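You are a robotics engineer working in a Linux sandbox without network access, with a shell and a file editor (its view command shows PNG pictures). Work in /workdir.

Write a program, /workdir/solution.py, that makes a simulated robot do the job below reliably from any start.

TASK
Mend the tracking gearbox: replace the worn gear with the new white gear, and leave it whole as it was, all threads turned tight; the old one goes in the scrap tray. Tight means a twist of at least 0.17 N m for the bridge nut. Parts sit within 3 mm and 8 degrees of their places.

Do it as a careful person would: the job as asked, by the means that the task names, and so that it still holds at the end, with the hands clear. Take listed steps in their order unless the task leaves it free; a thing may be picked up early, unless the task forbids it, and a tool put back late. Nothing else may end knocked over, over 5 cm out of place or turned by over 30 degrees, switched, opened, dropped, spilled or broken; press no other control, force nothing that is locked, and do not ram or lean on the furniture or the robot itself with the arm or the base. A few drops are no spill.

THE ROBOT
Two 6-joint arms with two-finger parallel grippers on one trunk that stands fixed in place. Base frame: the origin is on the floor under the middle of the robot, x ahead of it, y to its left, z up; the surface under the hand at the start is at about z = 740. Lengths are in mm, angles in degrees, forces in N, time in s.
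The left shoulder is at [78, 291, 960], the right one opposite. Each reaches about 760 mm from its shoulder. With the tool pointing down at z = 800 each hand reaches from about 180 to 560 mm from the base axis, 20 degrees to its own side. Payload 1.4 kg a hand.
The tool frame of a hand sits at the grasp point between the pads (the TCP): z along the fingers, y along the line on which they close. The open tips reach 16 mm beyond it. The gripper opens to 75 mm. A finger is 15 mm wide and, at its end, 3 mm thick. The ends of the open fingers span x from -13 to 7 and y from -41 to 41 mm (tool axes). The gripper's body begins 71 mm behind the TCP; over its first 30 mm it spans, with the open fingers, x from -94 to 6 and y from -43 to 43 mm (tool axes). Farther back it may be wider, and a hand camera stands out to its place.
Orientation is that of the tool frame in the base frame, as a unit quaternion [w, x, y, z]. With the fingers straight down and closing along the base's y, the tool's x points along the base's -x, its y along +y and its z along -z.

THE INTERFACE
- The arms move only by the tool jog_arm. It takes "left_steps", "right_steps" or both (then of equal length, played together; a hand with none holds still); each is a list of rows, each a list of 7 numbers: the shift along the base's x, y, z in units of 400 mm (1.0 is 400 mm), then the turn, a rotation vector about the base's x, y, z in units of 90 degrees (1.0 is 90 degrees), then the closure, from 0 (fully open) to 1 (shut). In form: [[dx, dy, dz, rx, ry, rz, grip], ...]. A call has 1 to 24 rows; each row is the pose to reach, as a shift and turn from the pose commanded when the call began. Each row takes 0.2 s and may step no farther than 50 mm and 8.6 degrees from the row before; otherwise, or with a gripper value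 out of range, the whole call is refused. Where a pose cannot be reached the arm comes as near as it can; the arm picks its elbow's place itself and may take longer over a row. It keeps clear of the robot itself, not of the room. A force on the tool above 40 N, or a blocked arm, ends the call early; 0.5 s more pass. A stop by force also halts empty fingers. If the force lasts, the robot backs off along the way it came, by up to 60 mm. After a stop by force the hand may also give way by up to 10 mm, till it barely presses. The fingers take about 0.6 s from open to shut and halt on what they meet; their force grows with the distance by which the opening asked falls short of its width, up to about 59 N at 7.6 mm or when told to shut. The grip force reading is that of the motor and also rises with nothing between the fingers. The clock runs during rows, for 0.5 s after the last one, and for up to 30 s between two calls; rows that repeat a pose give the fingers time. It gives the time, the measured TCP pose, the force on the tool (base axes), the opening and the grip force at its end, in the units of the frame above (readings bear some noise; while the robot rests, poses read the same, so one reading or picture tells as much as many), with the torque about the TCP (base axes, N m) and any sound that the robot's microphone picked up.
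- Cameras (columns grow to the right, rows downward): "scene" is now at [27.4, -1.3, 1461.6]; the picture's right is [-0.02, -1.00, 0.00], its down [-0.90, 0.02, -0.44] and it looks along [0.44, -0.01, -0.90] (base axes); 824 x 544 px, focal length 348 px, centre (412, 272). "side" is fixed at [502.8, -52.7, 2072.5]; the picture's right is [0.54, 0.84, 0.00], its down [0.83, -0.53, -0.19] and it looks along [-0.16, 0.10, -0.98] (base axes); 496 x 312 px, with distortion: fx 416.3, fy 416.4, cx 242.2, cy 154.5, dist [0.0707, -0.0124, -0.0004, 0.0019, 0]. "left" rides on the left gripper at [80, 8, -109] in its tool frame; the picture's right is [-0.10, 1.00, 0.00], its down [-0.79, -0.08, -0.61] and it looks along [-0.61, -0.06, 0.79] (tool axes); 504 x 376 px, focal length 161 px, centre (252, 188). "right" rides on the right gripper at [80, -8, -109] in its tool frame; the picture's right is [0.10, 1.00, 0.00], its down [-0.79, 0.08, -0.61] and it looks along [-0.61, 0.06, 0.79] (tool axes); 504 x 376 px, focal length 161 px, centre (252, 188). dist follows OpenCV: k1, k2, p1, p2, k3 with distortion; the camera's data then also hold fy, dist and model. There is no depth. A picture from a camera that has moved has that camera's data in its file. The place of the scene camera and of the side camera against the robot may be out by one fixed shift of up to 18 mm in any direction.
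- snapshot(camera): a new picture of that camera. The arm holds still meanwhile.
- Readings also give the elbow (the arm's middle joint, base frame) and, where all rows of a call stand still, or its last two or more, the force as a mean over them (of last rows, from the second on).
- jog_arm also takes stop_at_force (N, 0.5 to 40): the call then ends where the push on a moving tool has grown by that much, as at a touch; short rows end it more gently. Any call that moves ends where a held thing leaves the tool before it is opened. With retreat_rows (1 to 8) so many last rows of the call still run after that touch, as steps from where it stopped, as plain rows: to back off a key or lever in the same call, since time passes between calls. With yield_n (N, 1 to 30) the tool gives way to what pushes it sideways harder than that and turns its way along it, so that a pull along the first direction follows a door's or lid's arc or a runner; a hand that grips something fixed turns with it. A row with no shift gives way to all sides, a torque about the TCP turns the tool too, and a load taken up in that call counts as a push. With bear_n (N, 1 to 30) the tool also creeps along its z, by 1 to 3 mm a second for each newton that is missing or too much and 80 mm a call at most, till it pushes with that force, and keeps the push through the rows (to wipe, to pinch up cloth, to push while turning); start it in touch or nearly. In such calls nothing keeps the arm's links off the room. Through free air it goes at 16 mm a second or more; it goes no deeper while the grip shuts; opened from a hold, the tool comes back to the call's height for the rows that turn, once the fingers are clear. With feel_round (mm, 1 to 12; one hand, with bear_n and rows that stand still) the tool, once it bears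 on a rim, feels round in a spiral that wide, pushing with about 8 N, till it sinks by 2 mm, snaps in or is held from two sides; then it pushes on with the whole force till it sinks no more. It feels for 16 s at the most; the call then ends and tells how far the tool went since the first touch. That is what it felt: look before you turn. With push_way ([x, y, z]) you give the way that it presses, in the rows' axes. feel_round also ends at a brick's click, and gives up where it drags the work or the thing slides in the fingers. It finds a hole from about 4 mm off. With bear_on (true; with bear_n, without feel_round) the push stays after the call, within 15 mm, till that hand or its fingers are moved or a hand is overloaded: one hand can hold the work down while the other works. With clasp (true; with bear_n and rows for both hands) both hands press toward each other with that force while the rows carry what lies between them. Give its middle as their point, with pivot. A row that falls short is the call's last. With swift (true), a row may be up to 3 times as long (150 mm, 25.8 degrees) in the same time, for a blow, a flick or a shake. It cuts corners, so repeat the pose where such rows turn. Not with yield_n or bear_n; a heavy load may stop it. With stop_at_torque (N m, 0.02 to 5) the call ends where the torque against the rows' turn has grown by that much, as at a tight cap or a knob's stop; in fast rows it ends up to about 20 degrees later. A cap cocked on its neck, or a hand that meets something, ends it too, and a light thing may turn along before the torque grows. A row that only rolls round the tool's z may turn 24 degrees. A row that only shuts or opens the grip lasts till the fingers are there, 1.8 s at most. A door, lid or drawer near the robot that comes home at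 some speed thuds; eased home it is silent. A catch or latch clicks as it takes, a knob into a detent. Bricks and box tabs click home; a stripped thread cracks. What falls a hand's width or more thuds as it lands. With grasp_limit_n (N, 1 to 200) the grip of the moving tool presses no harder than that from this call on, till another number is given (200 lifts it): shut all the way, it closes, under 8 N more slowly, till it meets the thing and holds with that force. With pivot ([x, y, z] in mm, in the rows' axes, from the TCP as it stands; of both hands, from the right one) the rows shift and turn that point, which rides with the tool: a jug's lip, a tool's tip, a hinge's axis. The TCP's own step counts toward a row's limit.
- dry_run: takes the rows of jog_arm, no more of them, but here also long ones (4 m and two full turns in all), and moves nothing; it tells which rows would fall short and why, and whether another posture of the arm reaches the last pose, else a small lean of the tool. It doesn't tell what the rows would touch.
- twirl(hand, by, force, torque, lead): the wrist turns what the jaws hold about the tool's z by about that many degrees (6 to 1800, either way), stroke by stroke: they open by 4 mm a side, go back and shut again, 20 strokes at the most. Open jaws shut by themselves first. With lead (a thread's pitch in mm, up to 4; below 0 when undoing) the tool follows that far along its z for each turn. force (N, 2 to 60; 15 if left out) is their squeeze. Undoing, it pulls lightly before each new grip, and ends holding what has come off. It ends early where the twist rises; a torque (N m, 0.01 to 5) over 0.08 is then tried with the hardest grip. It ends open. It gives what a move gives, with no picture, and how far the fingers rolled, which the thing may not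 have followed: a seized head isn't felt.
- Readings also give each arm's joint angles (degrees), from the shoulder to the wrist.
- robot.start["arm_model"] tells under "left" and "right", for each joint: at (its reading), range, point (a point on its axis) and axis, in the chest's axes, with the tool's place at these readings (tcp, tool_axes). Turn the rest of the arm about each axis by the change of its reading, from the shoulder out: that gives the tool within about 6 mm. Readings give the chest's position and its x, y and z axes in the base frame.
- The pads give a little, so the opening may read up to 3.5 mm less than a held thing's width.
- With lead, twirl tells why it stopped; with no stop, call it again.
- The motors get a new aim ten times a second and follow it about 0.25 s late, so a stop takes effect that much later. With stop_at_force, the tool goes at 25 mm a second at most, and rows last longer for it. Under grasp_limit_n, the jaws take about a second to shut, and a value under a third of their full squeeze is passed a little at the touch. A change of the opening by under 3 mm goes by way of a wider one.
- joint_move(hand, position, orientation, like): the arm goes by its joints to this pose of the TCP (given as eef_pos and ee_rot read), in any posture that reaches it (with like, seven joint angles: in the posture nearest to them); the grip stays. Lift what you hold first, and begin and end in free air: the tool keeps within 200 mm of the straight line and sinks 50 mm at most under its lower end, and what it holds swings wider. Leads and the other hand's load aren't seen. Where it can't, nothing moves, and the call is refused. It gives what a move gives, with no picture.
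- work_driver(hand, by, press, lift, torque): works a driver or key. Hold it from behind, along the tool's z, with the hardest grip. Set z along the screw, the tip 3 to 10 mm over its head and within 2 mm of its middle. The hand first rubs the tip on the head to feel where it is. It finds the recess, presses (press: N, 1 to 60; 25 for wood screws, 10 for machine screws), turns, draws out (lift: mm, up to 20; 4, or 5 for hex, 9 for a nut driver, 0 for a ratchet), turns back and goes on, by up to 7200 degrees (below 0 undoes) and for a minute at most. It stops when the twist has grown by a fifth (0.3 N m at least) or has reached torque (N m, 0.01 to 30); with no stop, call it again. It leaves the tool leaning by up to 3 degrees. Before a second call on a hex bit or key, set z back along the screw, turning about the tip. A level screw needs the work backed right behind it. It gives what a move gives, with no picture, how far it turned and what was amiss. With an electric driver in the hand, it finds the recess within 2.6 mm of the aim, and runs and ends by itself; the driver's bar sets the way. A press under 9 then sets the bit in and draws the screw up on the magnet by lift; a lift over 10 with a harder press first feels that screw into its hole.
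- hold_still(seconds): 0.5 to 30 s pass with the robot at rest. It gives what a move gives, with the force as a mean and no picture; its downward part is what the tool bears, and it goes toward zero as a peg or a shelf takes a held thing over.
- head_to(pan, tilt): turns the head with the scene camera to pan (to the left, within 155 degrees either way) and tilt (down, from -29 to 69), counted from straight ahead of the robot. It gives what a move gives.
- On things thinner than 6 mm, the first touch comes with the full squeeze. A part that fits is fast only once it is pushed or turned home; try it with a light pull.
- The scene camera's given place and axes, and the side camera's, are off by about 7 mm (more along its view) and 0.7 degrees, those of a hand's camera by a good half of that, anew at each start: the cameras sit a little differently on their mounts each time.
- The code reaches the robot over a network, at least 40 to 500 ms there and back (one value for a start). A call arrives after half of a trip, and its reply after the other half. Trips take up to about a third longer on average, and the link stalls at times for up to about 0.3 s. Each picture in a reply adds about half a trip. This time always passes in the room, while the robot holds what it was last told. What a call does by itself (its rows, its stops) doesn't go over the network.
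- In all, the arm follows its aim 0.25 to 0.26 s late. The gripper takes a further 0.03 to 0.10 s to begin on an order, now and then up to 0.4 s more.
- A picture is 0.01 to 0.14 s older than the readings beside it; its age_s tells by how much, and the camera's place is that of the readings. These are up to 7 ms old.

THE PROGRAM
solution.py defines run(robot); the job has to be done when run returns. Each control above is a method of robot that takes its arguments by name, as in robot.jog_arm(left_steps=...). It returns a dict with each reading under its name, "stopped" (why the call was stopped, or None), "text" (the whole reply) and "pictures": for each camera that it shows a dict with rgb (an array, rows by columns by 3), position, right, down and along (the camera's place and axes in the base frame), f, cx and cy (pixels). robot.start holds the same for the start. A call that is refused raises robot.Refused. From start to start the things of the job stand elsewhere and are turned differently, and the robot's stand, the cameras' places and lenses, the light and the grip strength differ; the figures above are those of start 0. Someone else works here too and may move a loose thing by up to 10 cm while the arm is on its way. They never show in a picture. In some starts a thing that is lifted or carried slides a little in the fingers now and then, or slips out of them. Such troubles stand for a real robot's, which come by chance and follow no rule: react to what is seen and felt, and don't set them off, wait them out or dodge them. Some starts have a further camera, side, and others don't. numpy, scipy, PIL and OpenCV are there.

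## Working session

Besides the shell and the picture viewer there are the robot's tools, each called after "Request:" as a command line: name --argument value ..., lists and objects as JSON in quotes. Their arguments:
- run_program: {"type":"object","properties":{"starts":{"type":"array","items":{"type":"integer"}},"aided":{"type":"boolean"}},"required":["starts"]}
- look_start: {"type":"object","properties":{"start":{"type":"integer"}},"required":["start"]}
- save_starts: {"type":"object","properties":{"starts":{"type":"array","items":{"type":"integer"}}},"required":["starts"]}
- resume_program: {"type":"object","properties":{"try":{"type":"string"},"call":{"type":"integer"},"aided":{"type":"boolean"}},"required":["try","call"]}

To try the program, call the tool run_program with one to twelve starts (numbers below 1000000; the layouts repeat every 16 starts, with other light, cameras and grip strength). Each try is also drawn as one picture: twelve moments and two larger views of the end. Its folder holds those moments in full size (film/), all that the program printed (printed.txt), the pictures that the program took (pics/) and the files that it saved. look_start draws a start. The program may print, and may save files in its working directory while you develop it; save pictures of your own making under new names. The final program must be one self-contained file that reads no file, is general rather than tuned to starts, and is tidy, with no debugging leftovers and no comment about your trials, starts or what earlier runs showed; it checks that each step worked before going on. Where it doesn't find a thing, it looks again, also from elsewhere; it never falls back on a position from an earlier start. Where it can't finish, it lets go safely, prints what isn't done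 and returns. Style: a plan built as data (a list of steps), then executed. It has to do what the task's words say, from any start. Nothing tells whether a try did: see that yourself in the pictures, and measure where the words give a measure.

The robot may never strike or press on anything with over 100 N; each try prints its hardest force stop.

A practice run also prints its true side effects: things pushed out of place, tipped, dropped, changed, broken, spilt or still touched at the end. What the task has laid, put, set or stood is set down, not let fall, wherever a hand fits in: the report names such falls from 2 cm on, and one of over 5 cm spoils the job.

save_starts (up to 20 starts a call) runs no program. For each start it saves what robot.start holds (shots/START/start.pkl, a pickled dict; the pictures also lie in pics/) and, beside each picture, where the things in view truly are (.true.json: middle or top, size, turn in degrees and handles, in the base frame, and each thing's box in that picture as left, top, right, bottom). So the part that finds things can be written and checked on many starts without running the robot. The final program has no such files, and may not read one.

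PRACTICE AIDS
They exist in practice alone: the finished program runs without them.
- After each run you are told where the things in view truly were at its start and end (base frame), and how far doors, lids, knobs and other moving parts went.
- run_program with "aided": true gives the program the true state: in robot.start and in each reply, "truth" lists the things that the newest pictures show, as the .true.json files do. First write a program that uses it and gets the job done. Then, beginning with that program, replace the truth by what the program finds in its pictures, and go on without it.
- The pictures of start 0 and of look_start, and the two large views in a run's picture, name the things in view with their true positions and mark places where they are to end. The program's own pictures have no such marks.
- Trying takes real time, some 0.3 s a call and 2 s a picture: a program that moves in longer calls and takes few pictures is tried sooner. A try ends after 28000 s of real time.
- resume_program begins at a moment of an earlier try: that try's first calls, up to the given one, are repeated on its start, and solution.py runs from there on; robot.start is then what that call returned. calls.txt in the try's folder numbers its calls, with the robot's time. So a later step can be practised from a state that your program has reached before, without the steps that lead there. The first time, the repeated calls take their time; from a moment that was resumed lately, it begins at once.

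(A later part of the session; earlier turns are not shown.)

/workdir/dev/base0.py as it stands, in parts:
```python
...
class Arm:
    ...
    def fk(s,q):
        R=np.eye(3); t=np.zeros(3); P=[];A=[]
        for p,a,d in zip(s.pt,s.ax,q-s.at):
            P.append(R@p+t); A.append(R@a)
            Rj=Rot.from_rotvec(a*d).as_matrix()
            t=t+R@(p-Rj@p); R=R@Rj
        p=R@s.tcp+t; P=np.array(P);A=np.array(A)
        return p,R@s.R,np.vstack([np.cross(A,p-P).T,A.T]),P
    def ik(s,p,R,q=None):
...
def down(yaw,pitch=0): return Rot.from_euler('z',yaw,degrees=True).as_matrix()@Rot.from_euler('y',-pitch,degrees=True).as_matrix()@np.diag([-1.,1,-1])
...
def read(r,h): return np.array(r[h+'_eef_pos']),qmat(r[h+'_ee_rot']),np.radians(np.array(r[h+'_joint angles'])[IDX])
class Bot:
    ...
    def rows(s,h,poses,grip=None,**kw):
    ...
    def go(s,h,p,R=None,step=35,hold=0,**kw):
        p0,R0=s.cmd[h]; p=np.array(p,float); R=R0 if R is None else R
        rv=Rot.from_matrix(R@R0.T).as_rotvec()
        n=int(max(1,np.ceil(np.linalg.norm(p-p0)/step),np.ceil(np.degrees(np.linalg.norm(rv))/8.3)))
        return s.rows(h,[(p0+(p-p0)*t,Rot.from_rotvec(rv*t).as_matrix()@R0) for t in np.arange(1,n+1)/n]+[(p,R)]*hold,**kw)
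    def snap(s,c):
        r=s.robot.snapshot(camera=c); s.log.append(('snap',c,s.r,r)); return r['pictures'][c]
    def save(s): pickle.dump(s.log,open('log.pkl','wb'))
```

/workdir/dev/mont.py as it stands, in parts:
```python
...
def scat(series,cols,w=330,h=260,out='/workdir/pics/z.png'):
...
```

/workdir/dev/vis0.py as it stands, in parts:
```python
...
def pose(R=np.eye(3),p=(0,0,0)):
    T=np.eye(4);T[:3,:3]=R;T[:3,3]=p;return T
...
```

```bash
cd /workdir/dev; cat > t8.py <<'EOF'
from base0 import *; from mont import *
ser=[]
for run,h in(('003_start0','left'),('004_start0','left')):
    L=pickle.load(open(f'../runs/{run}/log.pkl','rb'));a=Arm(L[0][3],h);E=[];T=[];Dq=[];prev=None;Q=[]
    for k,hh,cmd,r in L:
        if k!='jog' or hh!=h: continue
        p,R,q=read(r,h);qc,e=a.ik(*cmd,q);J=a.fk(q)[2]
        if e>.1: continue
        w=np.r_[np.array(r[h+'_force'])/1000,r[h+'_moment']];T.append(J.T@w);E.append(np.degrees(q-qc));Dq.append(np.zeros(6) if prev is None else np.degrees(qc-prev));prev=qc;Q.append(q)
    E=np.array(E);T=np.array(T);Dq=np.array(Dq)
    print([(np.polyfit(np.radians(E[:,j]),T[:,j],1).round(2).tolist(),np.corrcoef(E[:,j],T[:,j])[0,1].round(2)) for j in range(6)])
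    ser+=[(f'tau{j+1} vs err',E[:,j],T[:,j]) for j in range(6)]
ser+=[(f'err{j+1} vs move',Dq[:,j],E[:,j]) for j in range(6)]
scat(ser,6,w=300,h=220)
EOF
python3 t8.py
```

```text
[([4.69, 0.01], np.float64(0.15)), ([4.2, 0.13], np.float64(0.21)), ([-0.39, 0.02], np.float64(-0.01)), ([5.63, -0.05], np.float64(0.2)), ([0.88, 0.0], np.float64(0.05)), ([0.23, -0.0], np.float64(0.1))]
[([46.79, 0.02], np.float64(0.58)), ([-28.49, 0.21], np.float64(-0.79)), ([131.24, 0.29], np.float64(0.91)), ([-97.73, 0.39], np.float64(-0.56)), ([3.76, 0.01], np.float64(0.19)), ([10.19, 0.02], np.float64(0.44))]
```

View /workdir/pics/z.png

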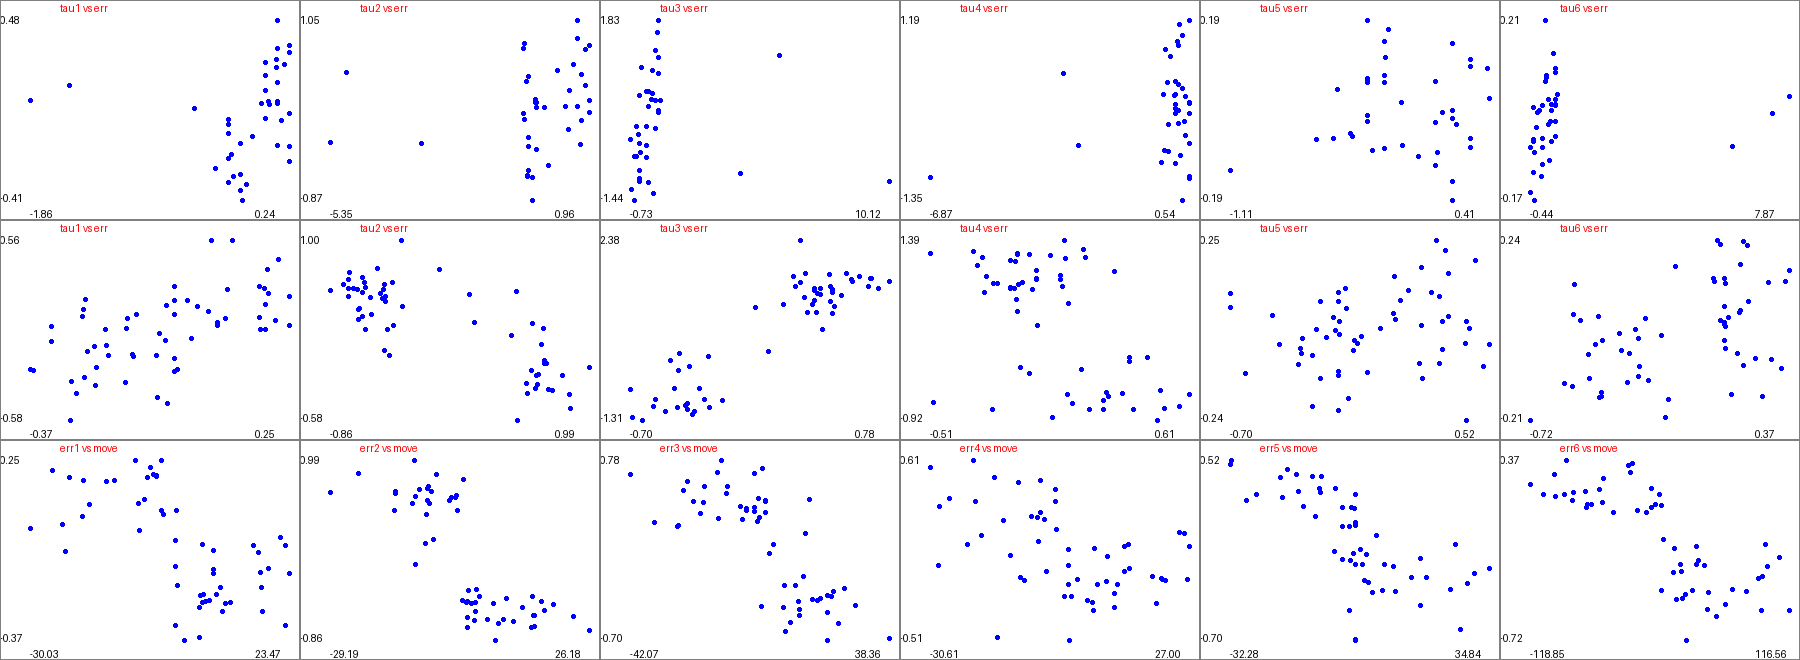

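```bash
cd /workdir/dev; cat > t9.py <<'EOF'
from base0 import *
L=pickle.load(open(f'../runs/003_start0/log.pkl','rb'));h='left';a=Arm(L[0][3],h);base=set(L[0][3])
for k,hh,cmd,r in L:
    if k!='jog' or hh!=h: continue
    p,R,q=read(r,h);qc,e=a.ik(*cmd,q)
    if abs(q-qc).max()>.03: print(cmd[0],p,np.degrees(q),np.degrees(qc),{k:v for k,v in r.items() if k not in base},r['stopped'])
EOF
python3 t9.py
```

```text
[450. 110. 900.] [438.6 110.4 899. ] [22.5 54.9 44.2 87.5 87.4 30.7] [22.33 66.02 21.43 88.   86.19 22.18] {'left hand out of reach, approached as far as the arm can': 'row 9 (row 9: joint 4 at its end (1 is at the shoulder); short by 12.0 mm and 9.0 degrees)', "left joints allow a turn about the tool's z of": [10.0, -80.0]} None
[450. 200. 950.] [440.7 198.8 943.1] [14.4 36.6 64.2 77.1 89.5  2.8] [14.93 41.95 54.08 83.97 90.   -5.07] {'left_mean force': [5.54, -1.82, 1.43], 'right_mean force': [1.29, 0.17, 0.23], "left joints allow a turn about the tool's z of": [120.0, -120.0]} None
[300. 230. 900.] [290.8 229.9 895.7] [ 13.2 -13.4 136.   37.3  80.5 -16.6] [ 14.74 -10.27 132.1   39.94  81.61 -23.92] {'left_mean force': [1.82, -1.33, 1.16], 'right_mean force': [0.9, 0.34, 0.3], "left joints allow a turn about the tool's z of": [100.0, -150.0]} None
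[270. 330. 990.] [257.9 328.4 983.5] [ -8.6  -8.5 111.3  74.7  89.4  -0.7] [ -6.74  -3.56 105.79  77.76  90.    -6.74] {"left joints allow a turn about the tool's z of": [120.0, -130.0]} None
```

```bash
cd /workdir; cat dev/base0.py > solution.py; cat >> solution.py <<'EOF'
def run(robot):
    b=Bot(robot); rng=np.random.default_rng(1); h='left'; a=b.arm[h]
    b.go('right',(270,-280,990))
    DB=np.radians([.2,.6,.45,.2,.27,.28])
    def jr(qs,**kw): return b.rows(h,[a.fk(q)[:2] for q in qs],**kw)
    def state():
        p,R,q=read(b.r,h); return p,R,a.ik(p,R,q)[0]
    for P,R0 in (((420,120,880),down(-20,15)),((520,100,880),down(-25,25))):
        b.go(h,P,R0,hold=1)
        qs,_=a.ik(np.array(P,float),R0,read(b.r,h)[2]); J=a.fk(qs)[2]
        up=np.linalg.solve(J,[0,0,1,0,0,0]); print('up',np.degrees(up*10))
        for name in ('reapproach','reapproach slow','dither','dither fast'):
            c=np.zeros(6); print(name)
            for it in range(6):
                if name.startswith('re'):
                    s=np.sign(up); s[[0,4,5]]=1
                    if it==0: c=-s*DB
                    back=s*(2*DB+np.radians(.8)); n=3 if name=='reapproach' else 8
                    jr([qs+c+back]*2+[qs+c+back*t for t in np.linspace(1,0,n+1)[1:]])
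                elif name=='dither':
                    jr([qs+c+DB*amp*(-1)**k for k,amp in enumerate(np.linspace(2.2,.8,7)) for _ in range(2)]+[qs+c])
                else:
                    jr([qs+c+DB*amp*(-1)**k for k,amp in enumerate(np.linspace(4,1,10))]+[qs+c])
                p,R,q=state(); print('  ',p-P,np.degrees(q-qs),np.degrees(q-qs-c))
                c=c-(q-qs)*(1 if it==0 else .7)
    b.go(h,(330,260,900),down(0,12),grip=1); b.go(h,(330,260,785),hold=2)
    for z in (775,770,765,760,755,750,745,740,730,720,730,745,760,775,785):
        r=b.go(h,(330,260,z),hold=3); p,R,q=state(); qc,_=a.ik(*b.cmd[h],q)
        print(z,p,np.degrees(q-qc),r['left_mean force'],r['left_moment'])
        if z in (775,750,720): b.snap('left')
    b.go(h,(330,260,900))
    b.save()
EOF
```

```text
(no output)
```

Request:
run_program --starts '[0]' --aided true

```text
start 0: the program crashed; ended at 51 s after 21 calls; force stops 0; side effects: none; picture: runs/005_start0/film.png
truly, at the start (base frame, mm): white gear middle [291.0, -122.0, 758.0], turned 78.0 degrees; blue gear middle [375.0, 96.0, 800.0], turned -86.0 degrees; orange gear middle [375.0, 59.0, 809.0], turned -86.0 degrees; bridge plate middle [375.0, 110.0, 823.0], turned -90.0 degrees; bridge nut middle [375.0, 215.0, 833.0], turned -90.0 degrees; bridge nut middle [375.0, 5.0, 833.0], turned -90.0 degrees; worn gear middle [375.0, 134.0, 791.0], turned -86.0 degrees; scrap tray top [430.0, -120.0, 753.0], turned -90.0 degrees; gearbox chassis middle [375.0, 110.0, 794.0], turned -90.0 degrees; gearbox board middle [405.0, 110.0, 749.0], turned -90.0 degrees; scrap tray middle [430.0, -120.0, 761.0], turned -90.0 degrees; gearbox leaflet middle [685.0, 117.0, 873.0], turned -89.0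 degrees
truly, at the end (base frame, mm): white gear middle [291.0, -122.0, 758.0], turned 78.0 degrees; blue gear middle [375.0, 96.0, 800.0], turned -86.0 degrees; orange gear middle [375.0, 59.0, 809.0], turned -86.0 degrees; bridge plate middle [375.0, 110.0, 823.0], turned -90.0 degrees; bridge nut middle [375.0, 215.0, 833.0], turned -90.0 degrees; bridge nut middle [375.0, 5.0, 833.0], turned -90.0 degrees; worn gear middle [375.0, 134.0, 791.0], turned -86.0 degrees; scrap tray top [430.0, -120.0, 753.0], turned -90.0 degrees; gearbox chassis middle [375.0, 110.0, 794.0], turned -90.0 degrees; gearbox board middle [405.0, 110.0, 749.0], turned -90.0 degrees; gearbox leaflet middle [685.0, 117.0, 873.0], turned -89.0 degrees; scrap tray middle [430.0, -120.0, 761.0], turned -90.0 degrees; yellow lead middle [563.0, -348.0, 743.0]; red lead middle [563.0, -473.0, 743.0]
19 -0.01  0.19  0.29]
   [ 0.  -0.9  2.1] [ 0.12 -0.09 -0.35  0.39 -0.03 -0.2 ] [ 0.25 -0.71 -0.55  0.37  0.17  0.09]
   [0.3 0.  0.3] [-0.09  0.05 -0.14  0.1  -0.18 -0.05] [ 0.13 -0.64 -0.59  0.35 -0.01  0.1 ]
   [ 0.1  1.1 -1.3] [-0.16  0.04  0.25 -0.25 -0.11 -0.25] [-0.01 -0.61 -0.29  0.08 -0.06 -0.13]
reapproach slow
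   [-1.2  1.2 -1.6] [-0.18  0.07  0.25  0.03 -0.32 -0.22] [ 0.02 -0.53 -0.2   0.23 -0.05  0.06]
   [ 0.2 -0.7  1.1] [ 0.2  -0.15 -0.02 -0.04  0.28 -0.06] [ 0.22 -0.68 -0.22  0.19  0.24  0.  ]
   [ 0.7 -0.5  0.6] [ 0.02 -0.01 -0.11 -0.06  0.03  0.14] [ 0.17 -0.65 -0.32  0.15  0.18  0.15]
   [-0.7  0.2 -2.3] [ 0.06  0.29  0.08 -0.03  0.12  0.08] [ 0.23 -0.35 -0.21  0.13  0.29  0.19]
   [0.4 0.3 0.7] [-0.15 -0.2   0.16 -0.2  -0.26 -0.22] [ 0.06 -0.64 -0.07 -0.06 -0.   -0.05]
   [-0.8  0.3 -1.2] [ 0.13  0.24 -0.11  0.28  0.4   0.46] [ 0.23 -0.34 -0.24  0.28  0.47  0.47]
dither
   [0.4 0.6 0.1] [-0.09  0.09 -0.16  0.16  0.05  0.05] [-0.09  0.09 -0.16  0.16  0.05  0.05]
   [-1.2 -0.7 -0.9] [ 0.16 -0.06  0.29 -0.19 -0.06 -0.16] [ 0.07  0.03  0.13 -0.03 -0.   -0.11]
   [-1.1  0.8 -0.6] [ 0.05  0.08 -0.    0.3   0.24  0.17] [0.07 0.13 0.04 0.33 0.25 0.11]
   [-0.4  1.  -0.4] [-0.09  0.02  0.05  0.11 -0.01 -0.19] [-0.03  0.12  0.09  0.35  0.17 -0.13]
   [ 0.8 -1.   1.2] [-0.04 -0.16 -0.01 -0.21 -0.31 -0.11] [-0.04 -0.04  0.07  0.11 -0.14 -0.18]
   [-0.8  0.  -0.8] [-0.03  0.02  0.16 -0.04 -0.2   0.02] [-0.06  0.02  0.23  0.13 -0.24 -0.12]
dither fast
Traceback (most recent call last):
  File "solution.py", line 78, in run
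    jr([qs+c+DB*amp*(-1)**k for k,amp in enumerate(np.linspace(4,1,10))]+[qs+c])
    ~~^^^^^^^^^^^^^^^^^^^^^^^^^^^^^^^^^^^^^^^^^^^^^^^^^^^^^^^^^^^^^^^^^^^^^^^^^^
  File "solution.py", line 60, in jr
    def jr(qs,**kw): return b.rows(h,[a.fk(q)[:2] for q in qs],**kw)
                            ~~~~~~^^^^^^^^^^^^^^^^^^^^^^^^^^^^^^^^^^
  File "solution.py", line 43, in rows
    s.r=s.robot.jog_arm(**{h+'_steps':rows},**kw)
        ~~~~~~~~~~~~~~~^^^^^^^^^^^^^^^^^^^^^^^^^^
Refused: row 2 steps farther than a row can; nothing moved
```

```bash
cd /workdir; cat runs/005_start0/printed.txt | head -60
```

```text
up [ 0.   -0.62 -1.43  2.06  0.   -0.  ]
reapproach
   [-0.2 -0.4 -0.4] [ 0.09  0.01  0.09 -0.11  0.13  0.22] [ 0.29 -0.59 -0.36  0.09  0.4   0.5 ]
   [-0.2  1.  -1.4] [-0.19  0.06  0.23 -0.18 -0.26 -0.26] [ 0.1  -0.53 -0.13 -0.09  0.14  0.24]
   [0.1 0.2 0.6] [-0.04 -0.1   0.01  0.02 -0.03 -0.03] [ 0.12 -0.65 -0.19 -0.01  0.19  0.29]
   [ 0.  -0.9  2.1] [ 0.12 -0.09 -0.35  0.39 -0.03 -0.2 ] [ 0.25 -0.71 -0.55  0.37  0.17  0.09]
   [0.3 0.  0.3] [-0.09  0.05 -0.14  0.1  -0.18 -0.05] [ 0.13 -0.64 -0.59  0.35 -0.01  0.1 ]
   [ 0.1  1.1 -1.3] [-0.16  0.04  0.25 -0.25 -0.11 -0.25] [-0.01 -0.61 -0.29  0.08 -0.06 -0.13]
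reapproach slow
   [-1.2  1.2 -1.6] [-0.18  0.07  0.25  0.03 -0.32 -0.22] [ 0.02 -0.53 -0.2   0.23 -0.05  0.06]
   [ 0.2 -0.7  1.1] [ 0.2  -0.15 -0.02 -0.04  0.28 -0.06] [ 0.22 -0.68 -0.22  0.19  0.24  0.  ]
   [ 0.7 -0.5  0.6] [ 0.02 -0.01 -0.11 -0.06  0.03  0.14] [ 0.17 -0.65 -0.32  0.15  0.18  0.15]
   [-0.7  0.2 -2.3] [ 0.06  0.29  0.08 -0.03  0.12  0.08] [ 0.23 -0.35 -0.21  0.13  0.29  0.19]
   [0.4 0.3 0.7] [-0.15 -0.2   0.16 -0.2  -0.26 -0.22] [ 0.06 -0.64 -0.07 -0.06 -0.   -0.05]
   [-0.8  0.3 -1.2] [ 0.13  0.24 -0.11  0.28  0.4   0.46] [ 0.23 -0.34 -0.24  0.28  0.47  0.47]
dither
   [0.4 0.6 0.1] [-0.09  0.09 -0.16  0.16  0.05  0.05] [-0.09  0.09 -0.16  0.16  0.05  0.05]
   [-1.2 -0.7 -0.9] [ 0.16 -0.06  0.29 -0.19 -0.06 -0.16] [ 0.07  0.03  0.13 -0.03 -0.   -0.11]
   [-1.1  0.8 -0.6] [ 0.05  0.08 -0.    0.3   0.24  0.17] [0.07 0.13 0.04 0.33 0.25 0.11]
   [-0.4  1.  -0.4] [-0.09  0.02  0.05  0.11 -0.01 -0.19] [-0.03  0.12  0.09  0.35  0.17 -0.13]
   [ 0.8 -1.   1.2] [-0.04 -0.16 -0.01 -0.21 -0.31 -0.11] [-0.04 -0.04  0.07  0.11 -0.14 -0.18]
   [-0.8  0.  -0.8] [-0.03  0.02  0.16 -0.04 -0.2   0.02] [-0.06  0.02  0.23  0.13 -0.24 -0.12]
dither fast
Traceback (most recent call last):
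  File "solution.py", line 78, in run
    jr([qs+c+DB*amp*(-1)**k for k,amp in enumerate(np.linspace(4,1,10))]+[qs+c])
    ~~^^^^^^^^^^^^^^^^^^^^^^^^^^^^^^^^^^^^^^^^^^^^^^^^^^^^^^^^^^^^^^^^^^^^^^^^^^
  File "solution.py", line 60, in jr
    def jr(qs,**kw): return b.rows(h,[a.fk(q)[:2] for q in qs],**kw)
                            ~~~~~~^^^^^^^^^^^^^^^^^^^^^^^^^^^^^^^^^^
  File "solution.py", line 43, in rows
    s.r=s.robot.jog_arm(**{h+'_steps':rows},**kw)
        ~~~~~~~~~~~~~~~^^^^^^^^^^^^^^^^^^^^^^^^^^
Refused: row 2 steps farther than a row can; nothing moved
```

```bash
cd /workdir; python3 -c "
import json,glob
for s in range(16):
    T={}
    for f in glob.glob(f'shots/{s}/pics/*.true.json'):
        for t in json.load(open(f))['things']:
            if 'centre' in t: T[t['name']]=t
    c=T['gearbox chassis']['centre']
    print(s,[(n,[T[n]['centre'][i]-c[i]*(i<2) for i in range(3)],T[n]['tilt'],T[n]['foot_top_z']) for n in ('white gear','scrap tray')], [ (n,T[n]['centre']) for n in T if 'size' not in T[n]])
"
```

```text
0 [('white gear', [-84.0, -232.0, 758.0], 0, [749.0, 767.0]), ('scrap tray', [55.0, -230.0, 761.0], 0, [749.0, 774.0])] []
1 [('white gear', [-101.0, -186.0, 758.0], 0, [749.0, 767.0]), ('scrap tray', [55.0, -230.0, 761.0], 0, [749.0, 774.0])] [('yellow lead', [613.0, -498.0, 743.0])]
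2 [('white gear', [-50.0, -218.0, 758.0], 0, [749.0, 767.0]), ('scrap tray', [55.0, -230.0, 761.0], 0, [749.0, 774.0])] []
3 [('white gear', [-135.0, 23.0, 757.0], 19, [738.0, 776.0]), ('scrap tray', [-47.0, -285.0, 761.0], 0, [749.0, 774.0])] []
4 [('white gear', [-121.0, 57.0, 758.0], 0, [749.0, 767.0]), ('scrap tray', [55.0, -230.0, 761.0], 0, [749.0, 774.0])] []
5 [('white gear', [95.0, 2.0, 758.0], 0, [749.0, 767.0]), ('scrap tray', [-67.0, -255.0, 761.0], 0, [749.0, 774.0])] []
6 [('white gear', [-79.0, -250.0, 758.0], 0, [749.0, 767.0]), ('scrap tray', [36.0, -194.0, 761.0], 0, [749.0, 774.0])] []
7 [('white gear', [-125.0, -219.0, 758.0], 0, [749.0, 767.0]), ('scrap tray', [55.0, -230.0, 761.0], 0, [749.0, 774.0])] []
8 [('white gear', [-128.0, -152.0, 758.0], 0, [749.0, 767.0]), ('scrap tray', [55.0, -230.0, 761.0], 0, [749.0, 774.0])] []
9 [('white gear', [-119.0, -103.0, 758.0], 0, [749.0, 767.0]), ('scrap tray', [55.0, -230.0, 761.0], 0, [749.0, 774.0])] []
10 [('white gear', [-106.0, 93.0, 758.0], 0, [749.0, 767.0]), ('scrap tray', [55.0, -230.0, 761.0], 0, [749.0, 774.0])] []
11 [('white gear', [-133.0, -131.0, 757.0], 20, [740.0, 775.0]), ('scrap tray', [20.0, -213.0, 761.0], 0, [749.0, 774.0])] []
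12 [('white gear', [-133.0, -45.0, 757.0], 20, [737.0, 778.0]), ('scrap tray', [-55.0, -263.0, 761.0], 0, [749.0, 774.0])] []
13 [('white gear', [-136.0, -94.0, 756.0], 17, [739.0, 774.0]), ('scrap tray', [9.0, -238.0, 761.0], 0, [749.0, 774.0])] []
14 [('white gear', [-92.0, 142.0, 758.0], 0, [749.0, 767.0]), ('scrap tray', [-26.0, -236.0, 761.0], 0, [749.0, 774.0])] []
15 [('white gear', [-105.0, -30.0, 758.0], 0, [749.0, 767.0]), ('scrap tray', [-27.0, -224.0, 761.0], 0, [749.0, 774.0])] []
```

Request:
look_start --start 13

```text
time: 0.0
left_eef_pos: [294.1, 157.5, 986.1]
left_ee_rot: [-0.001, 0.0, 1.0, -0.003]
left_force: [-0.8, -0.1, -0.3]
left_moment: [0.01, -0.01, 0.0]
left_finger_gap: 74.9
left_gripper_force: 0.0
left_joint angles: [26.9, 8.7, 0.0, 93.8, 77.4, 89.6, 26.9]
left_elbow: [112.9, 273.1, 1220.9]
right_eef_pos: [315.5, -106.7, 986.7]
right_ee_rot: [0.0, 0.0, 1.0, 0.005]
right_force: [0.0, 0.0, 0.2]
right_moment: [-0.03, 0.04, -0.01]
right_finger_gap: 74.9
right_gripper_force: 0.1
right_joint angles: [32.6, 18.4, 0.0, 81.6, 79.6, 89.5, 32.6]
right_elbow: [146.9, -244.0, 1211.0]
chest position: [-0.1, 0.1, 960.0]
chest axes: [[1.0, 0.0, 0.0], [0.0, 1.0, 0.0], [0.0, 0.0, 1.0]]
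head pan, tilt: [1.2, 63.9]
pictures: runs/006_start13/pics/000_scene.png, runs/006_start13/pics/000_right.png, runs/006_start13/pics/000_left.png, runs/006_start13/pics/000_side.png
```

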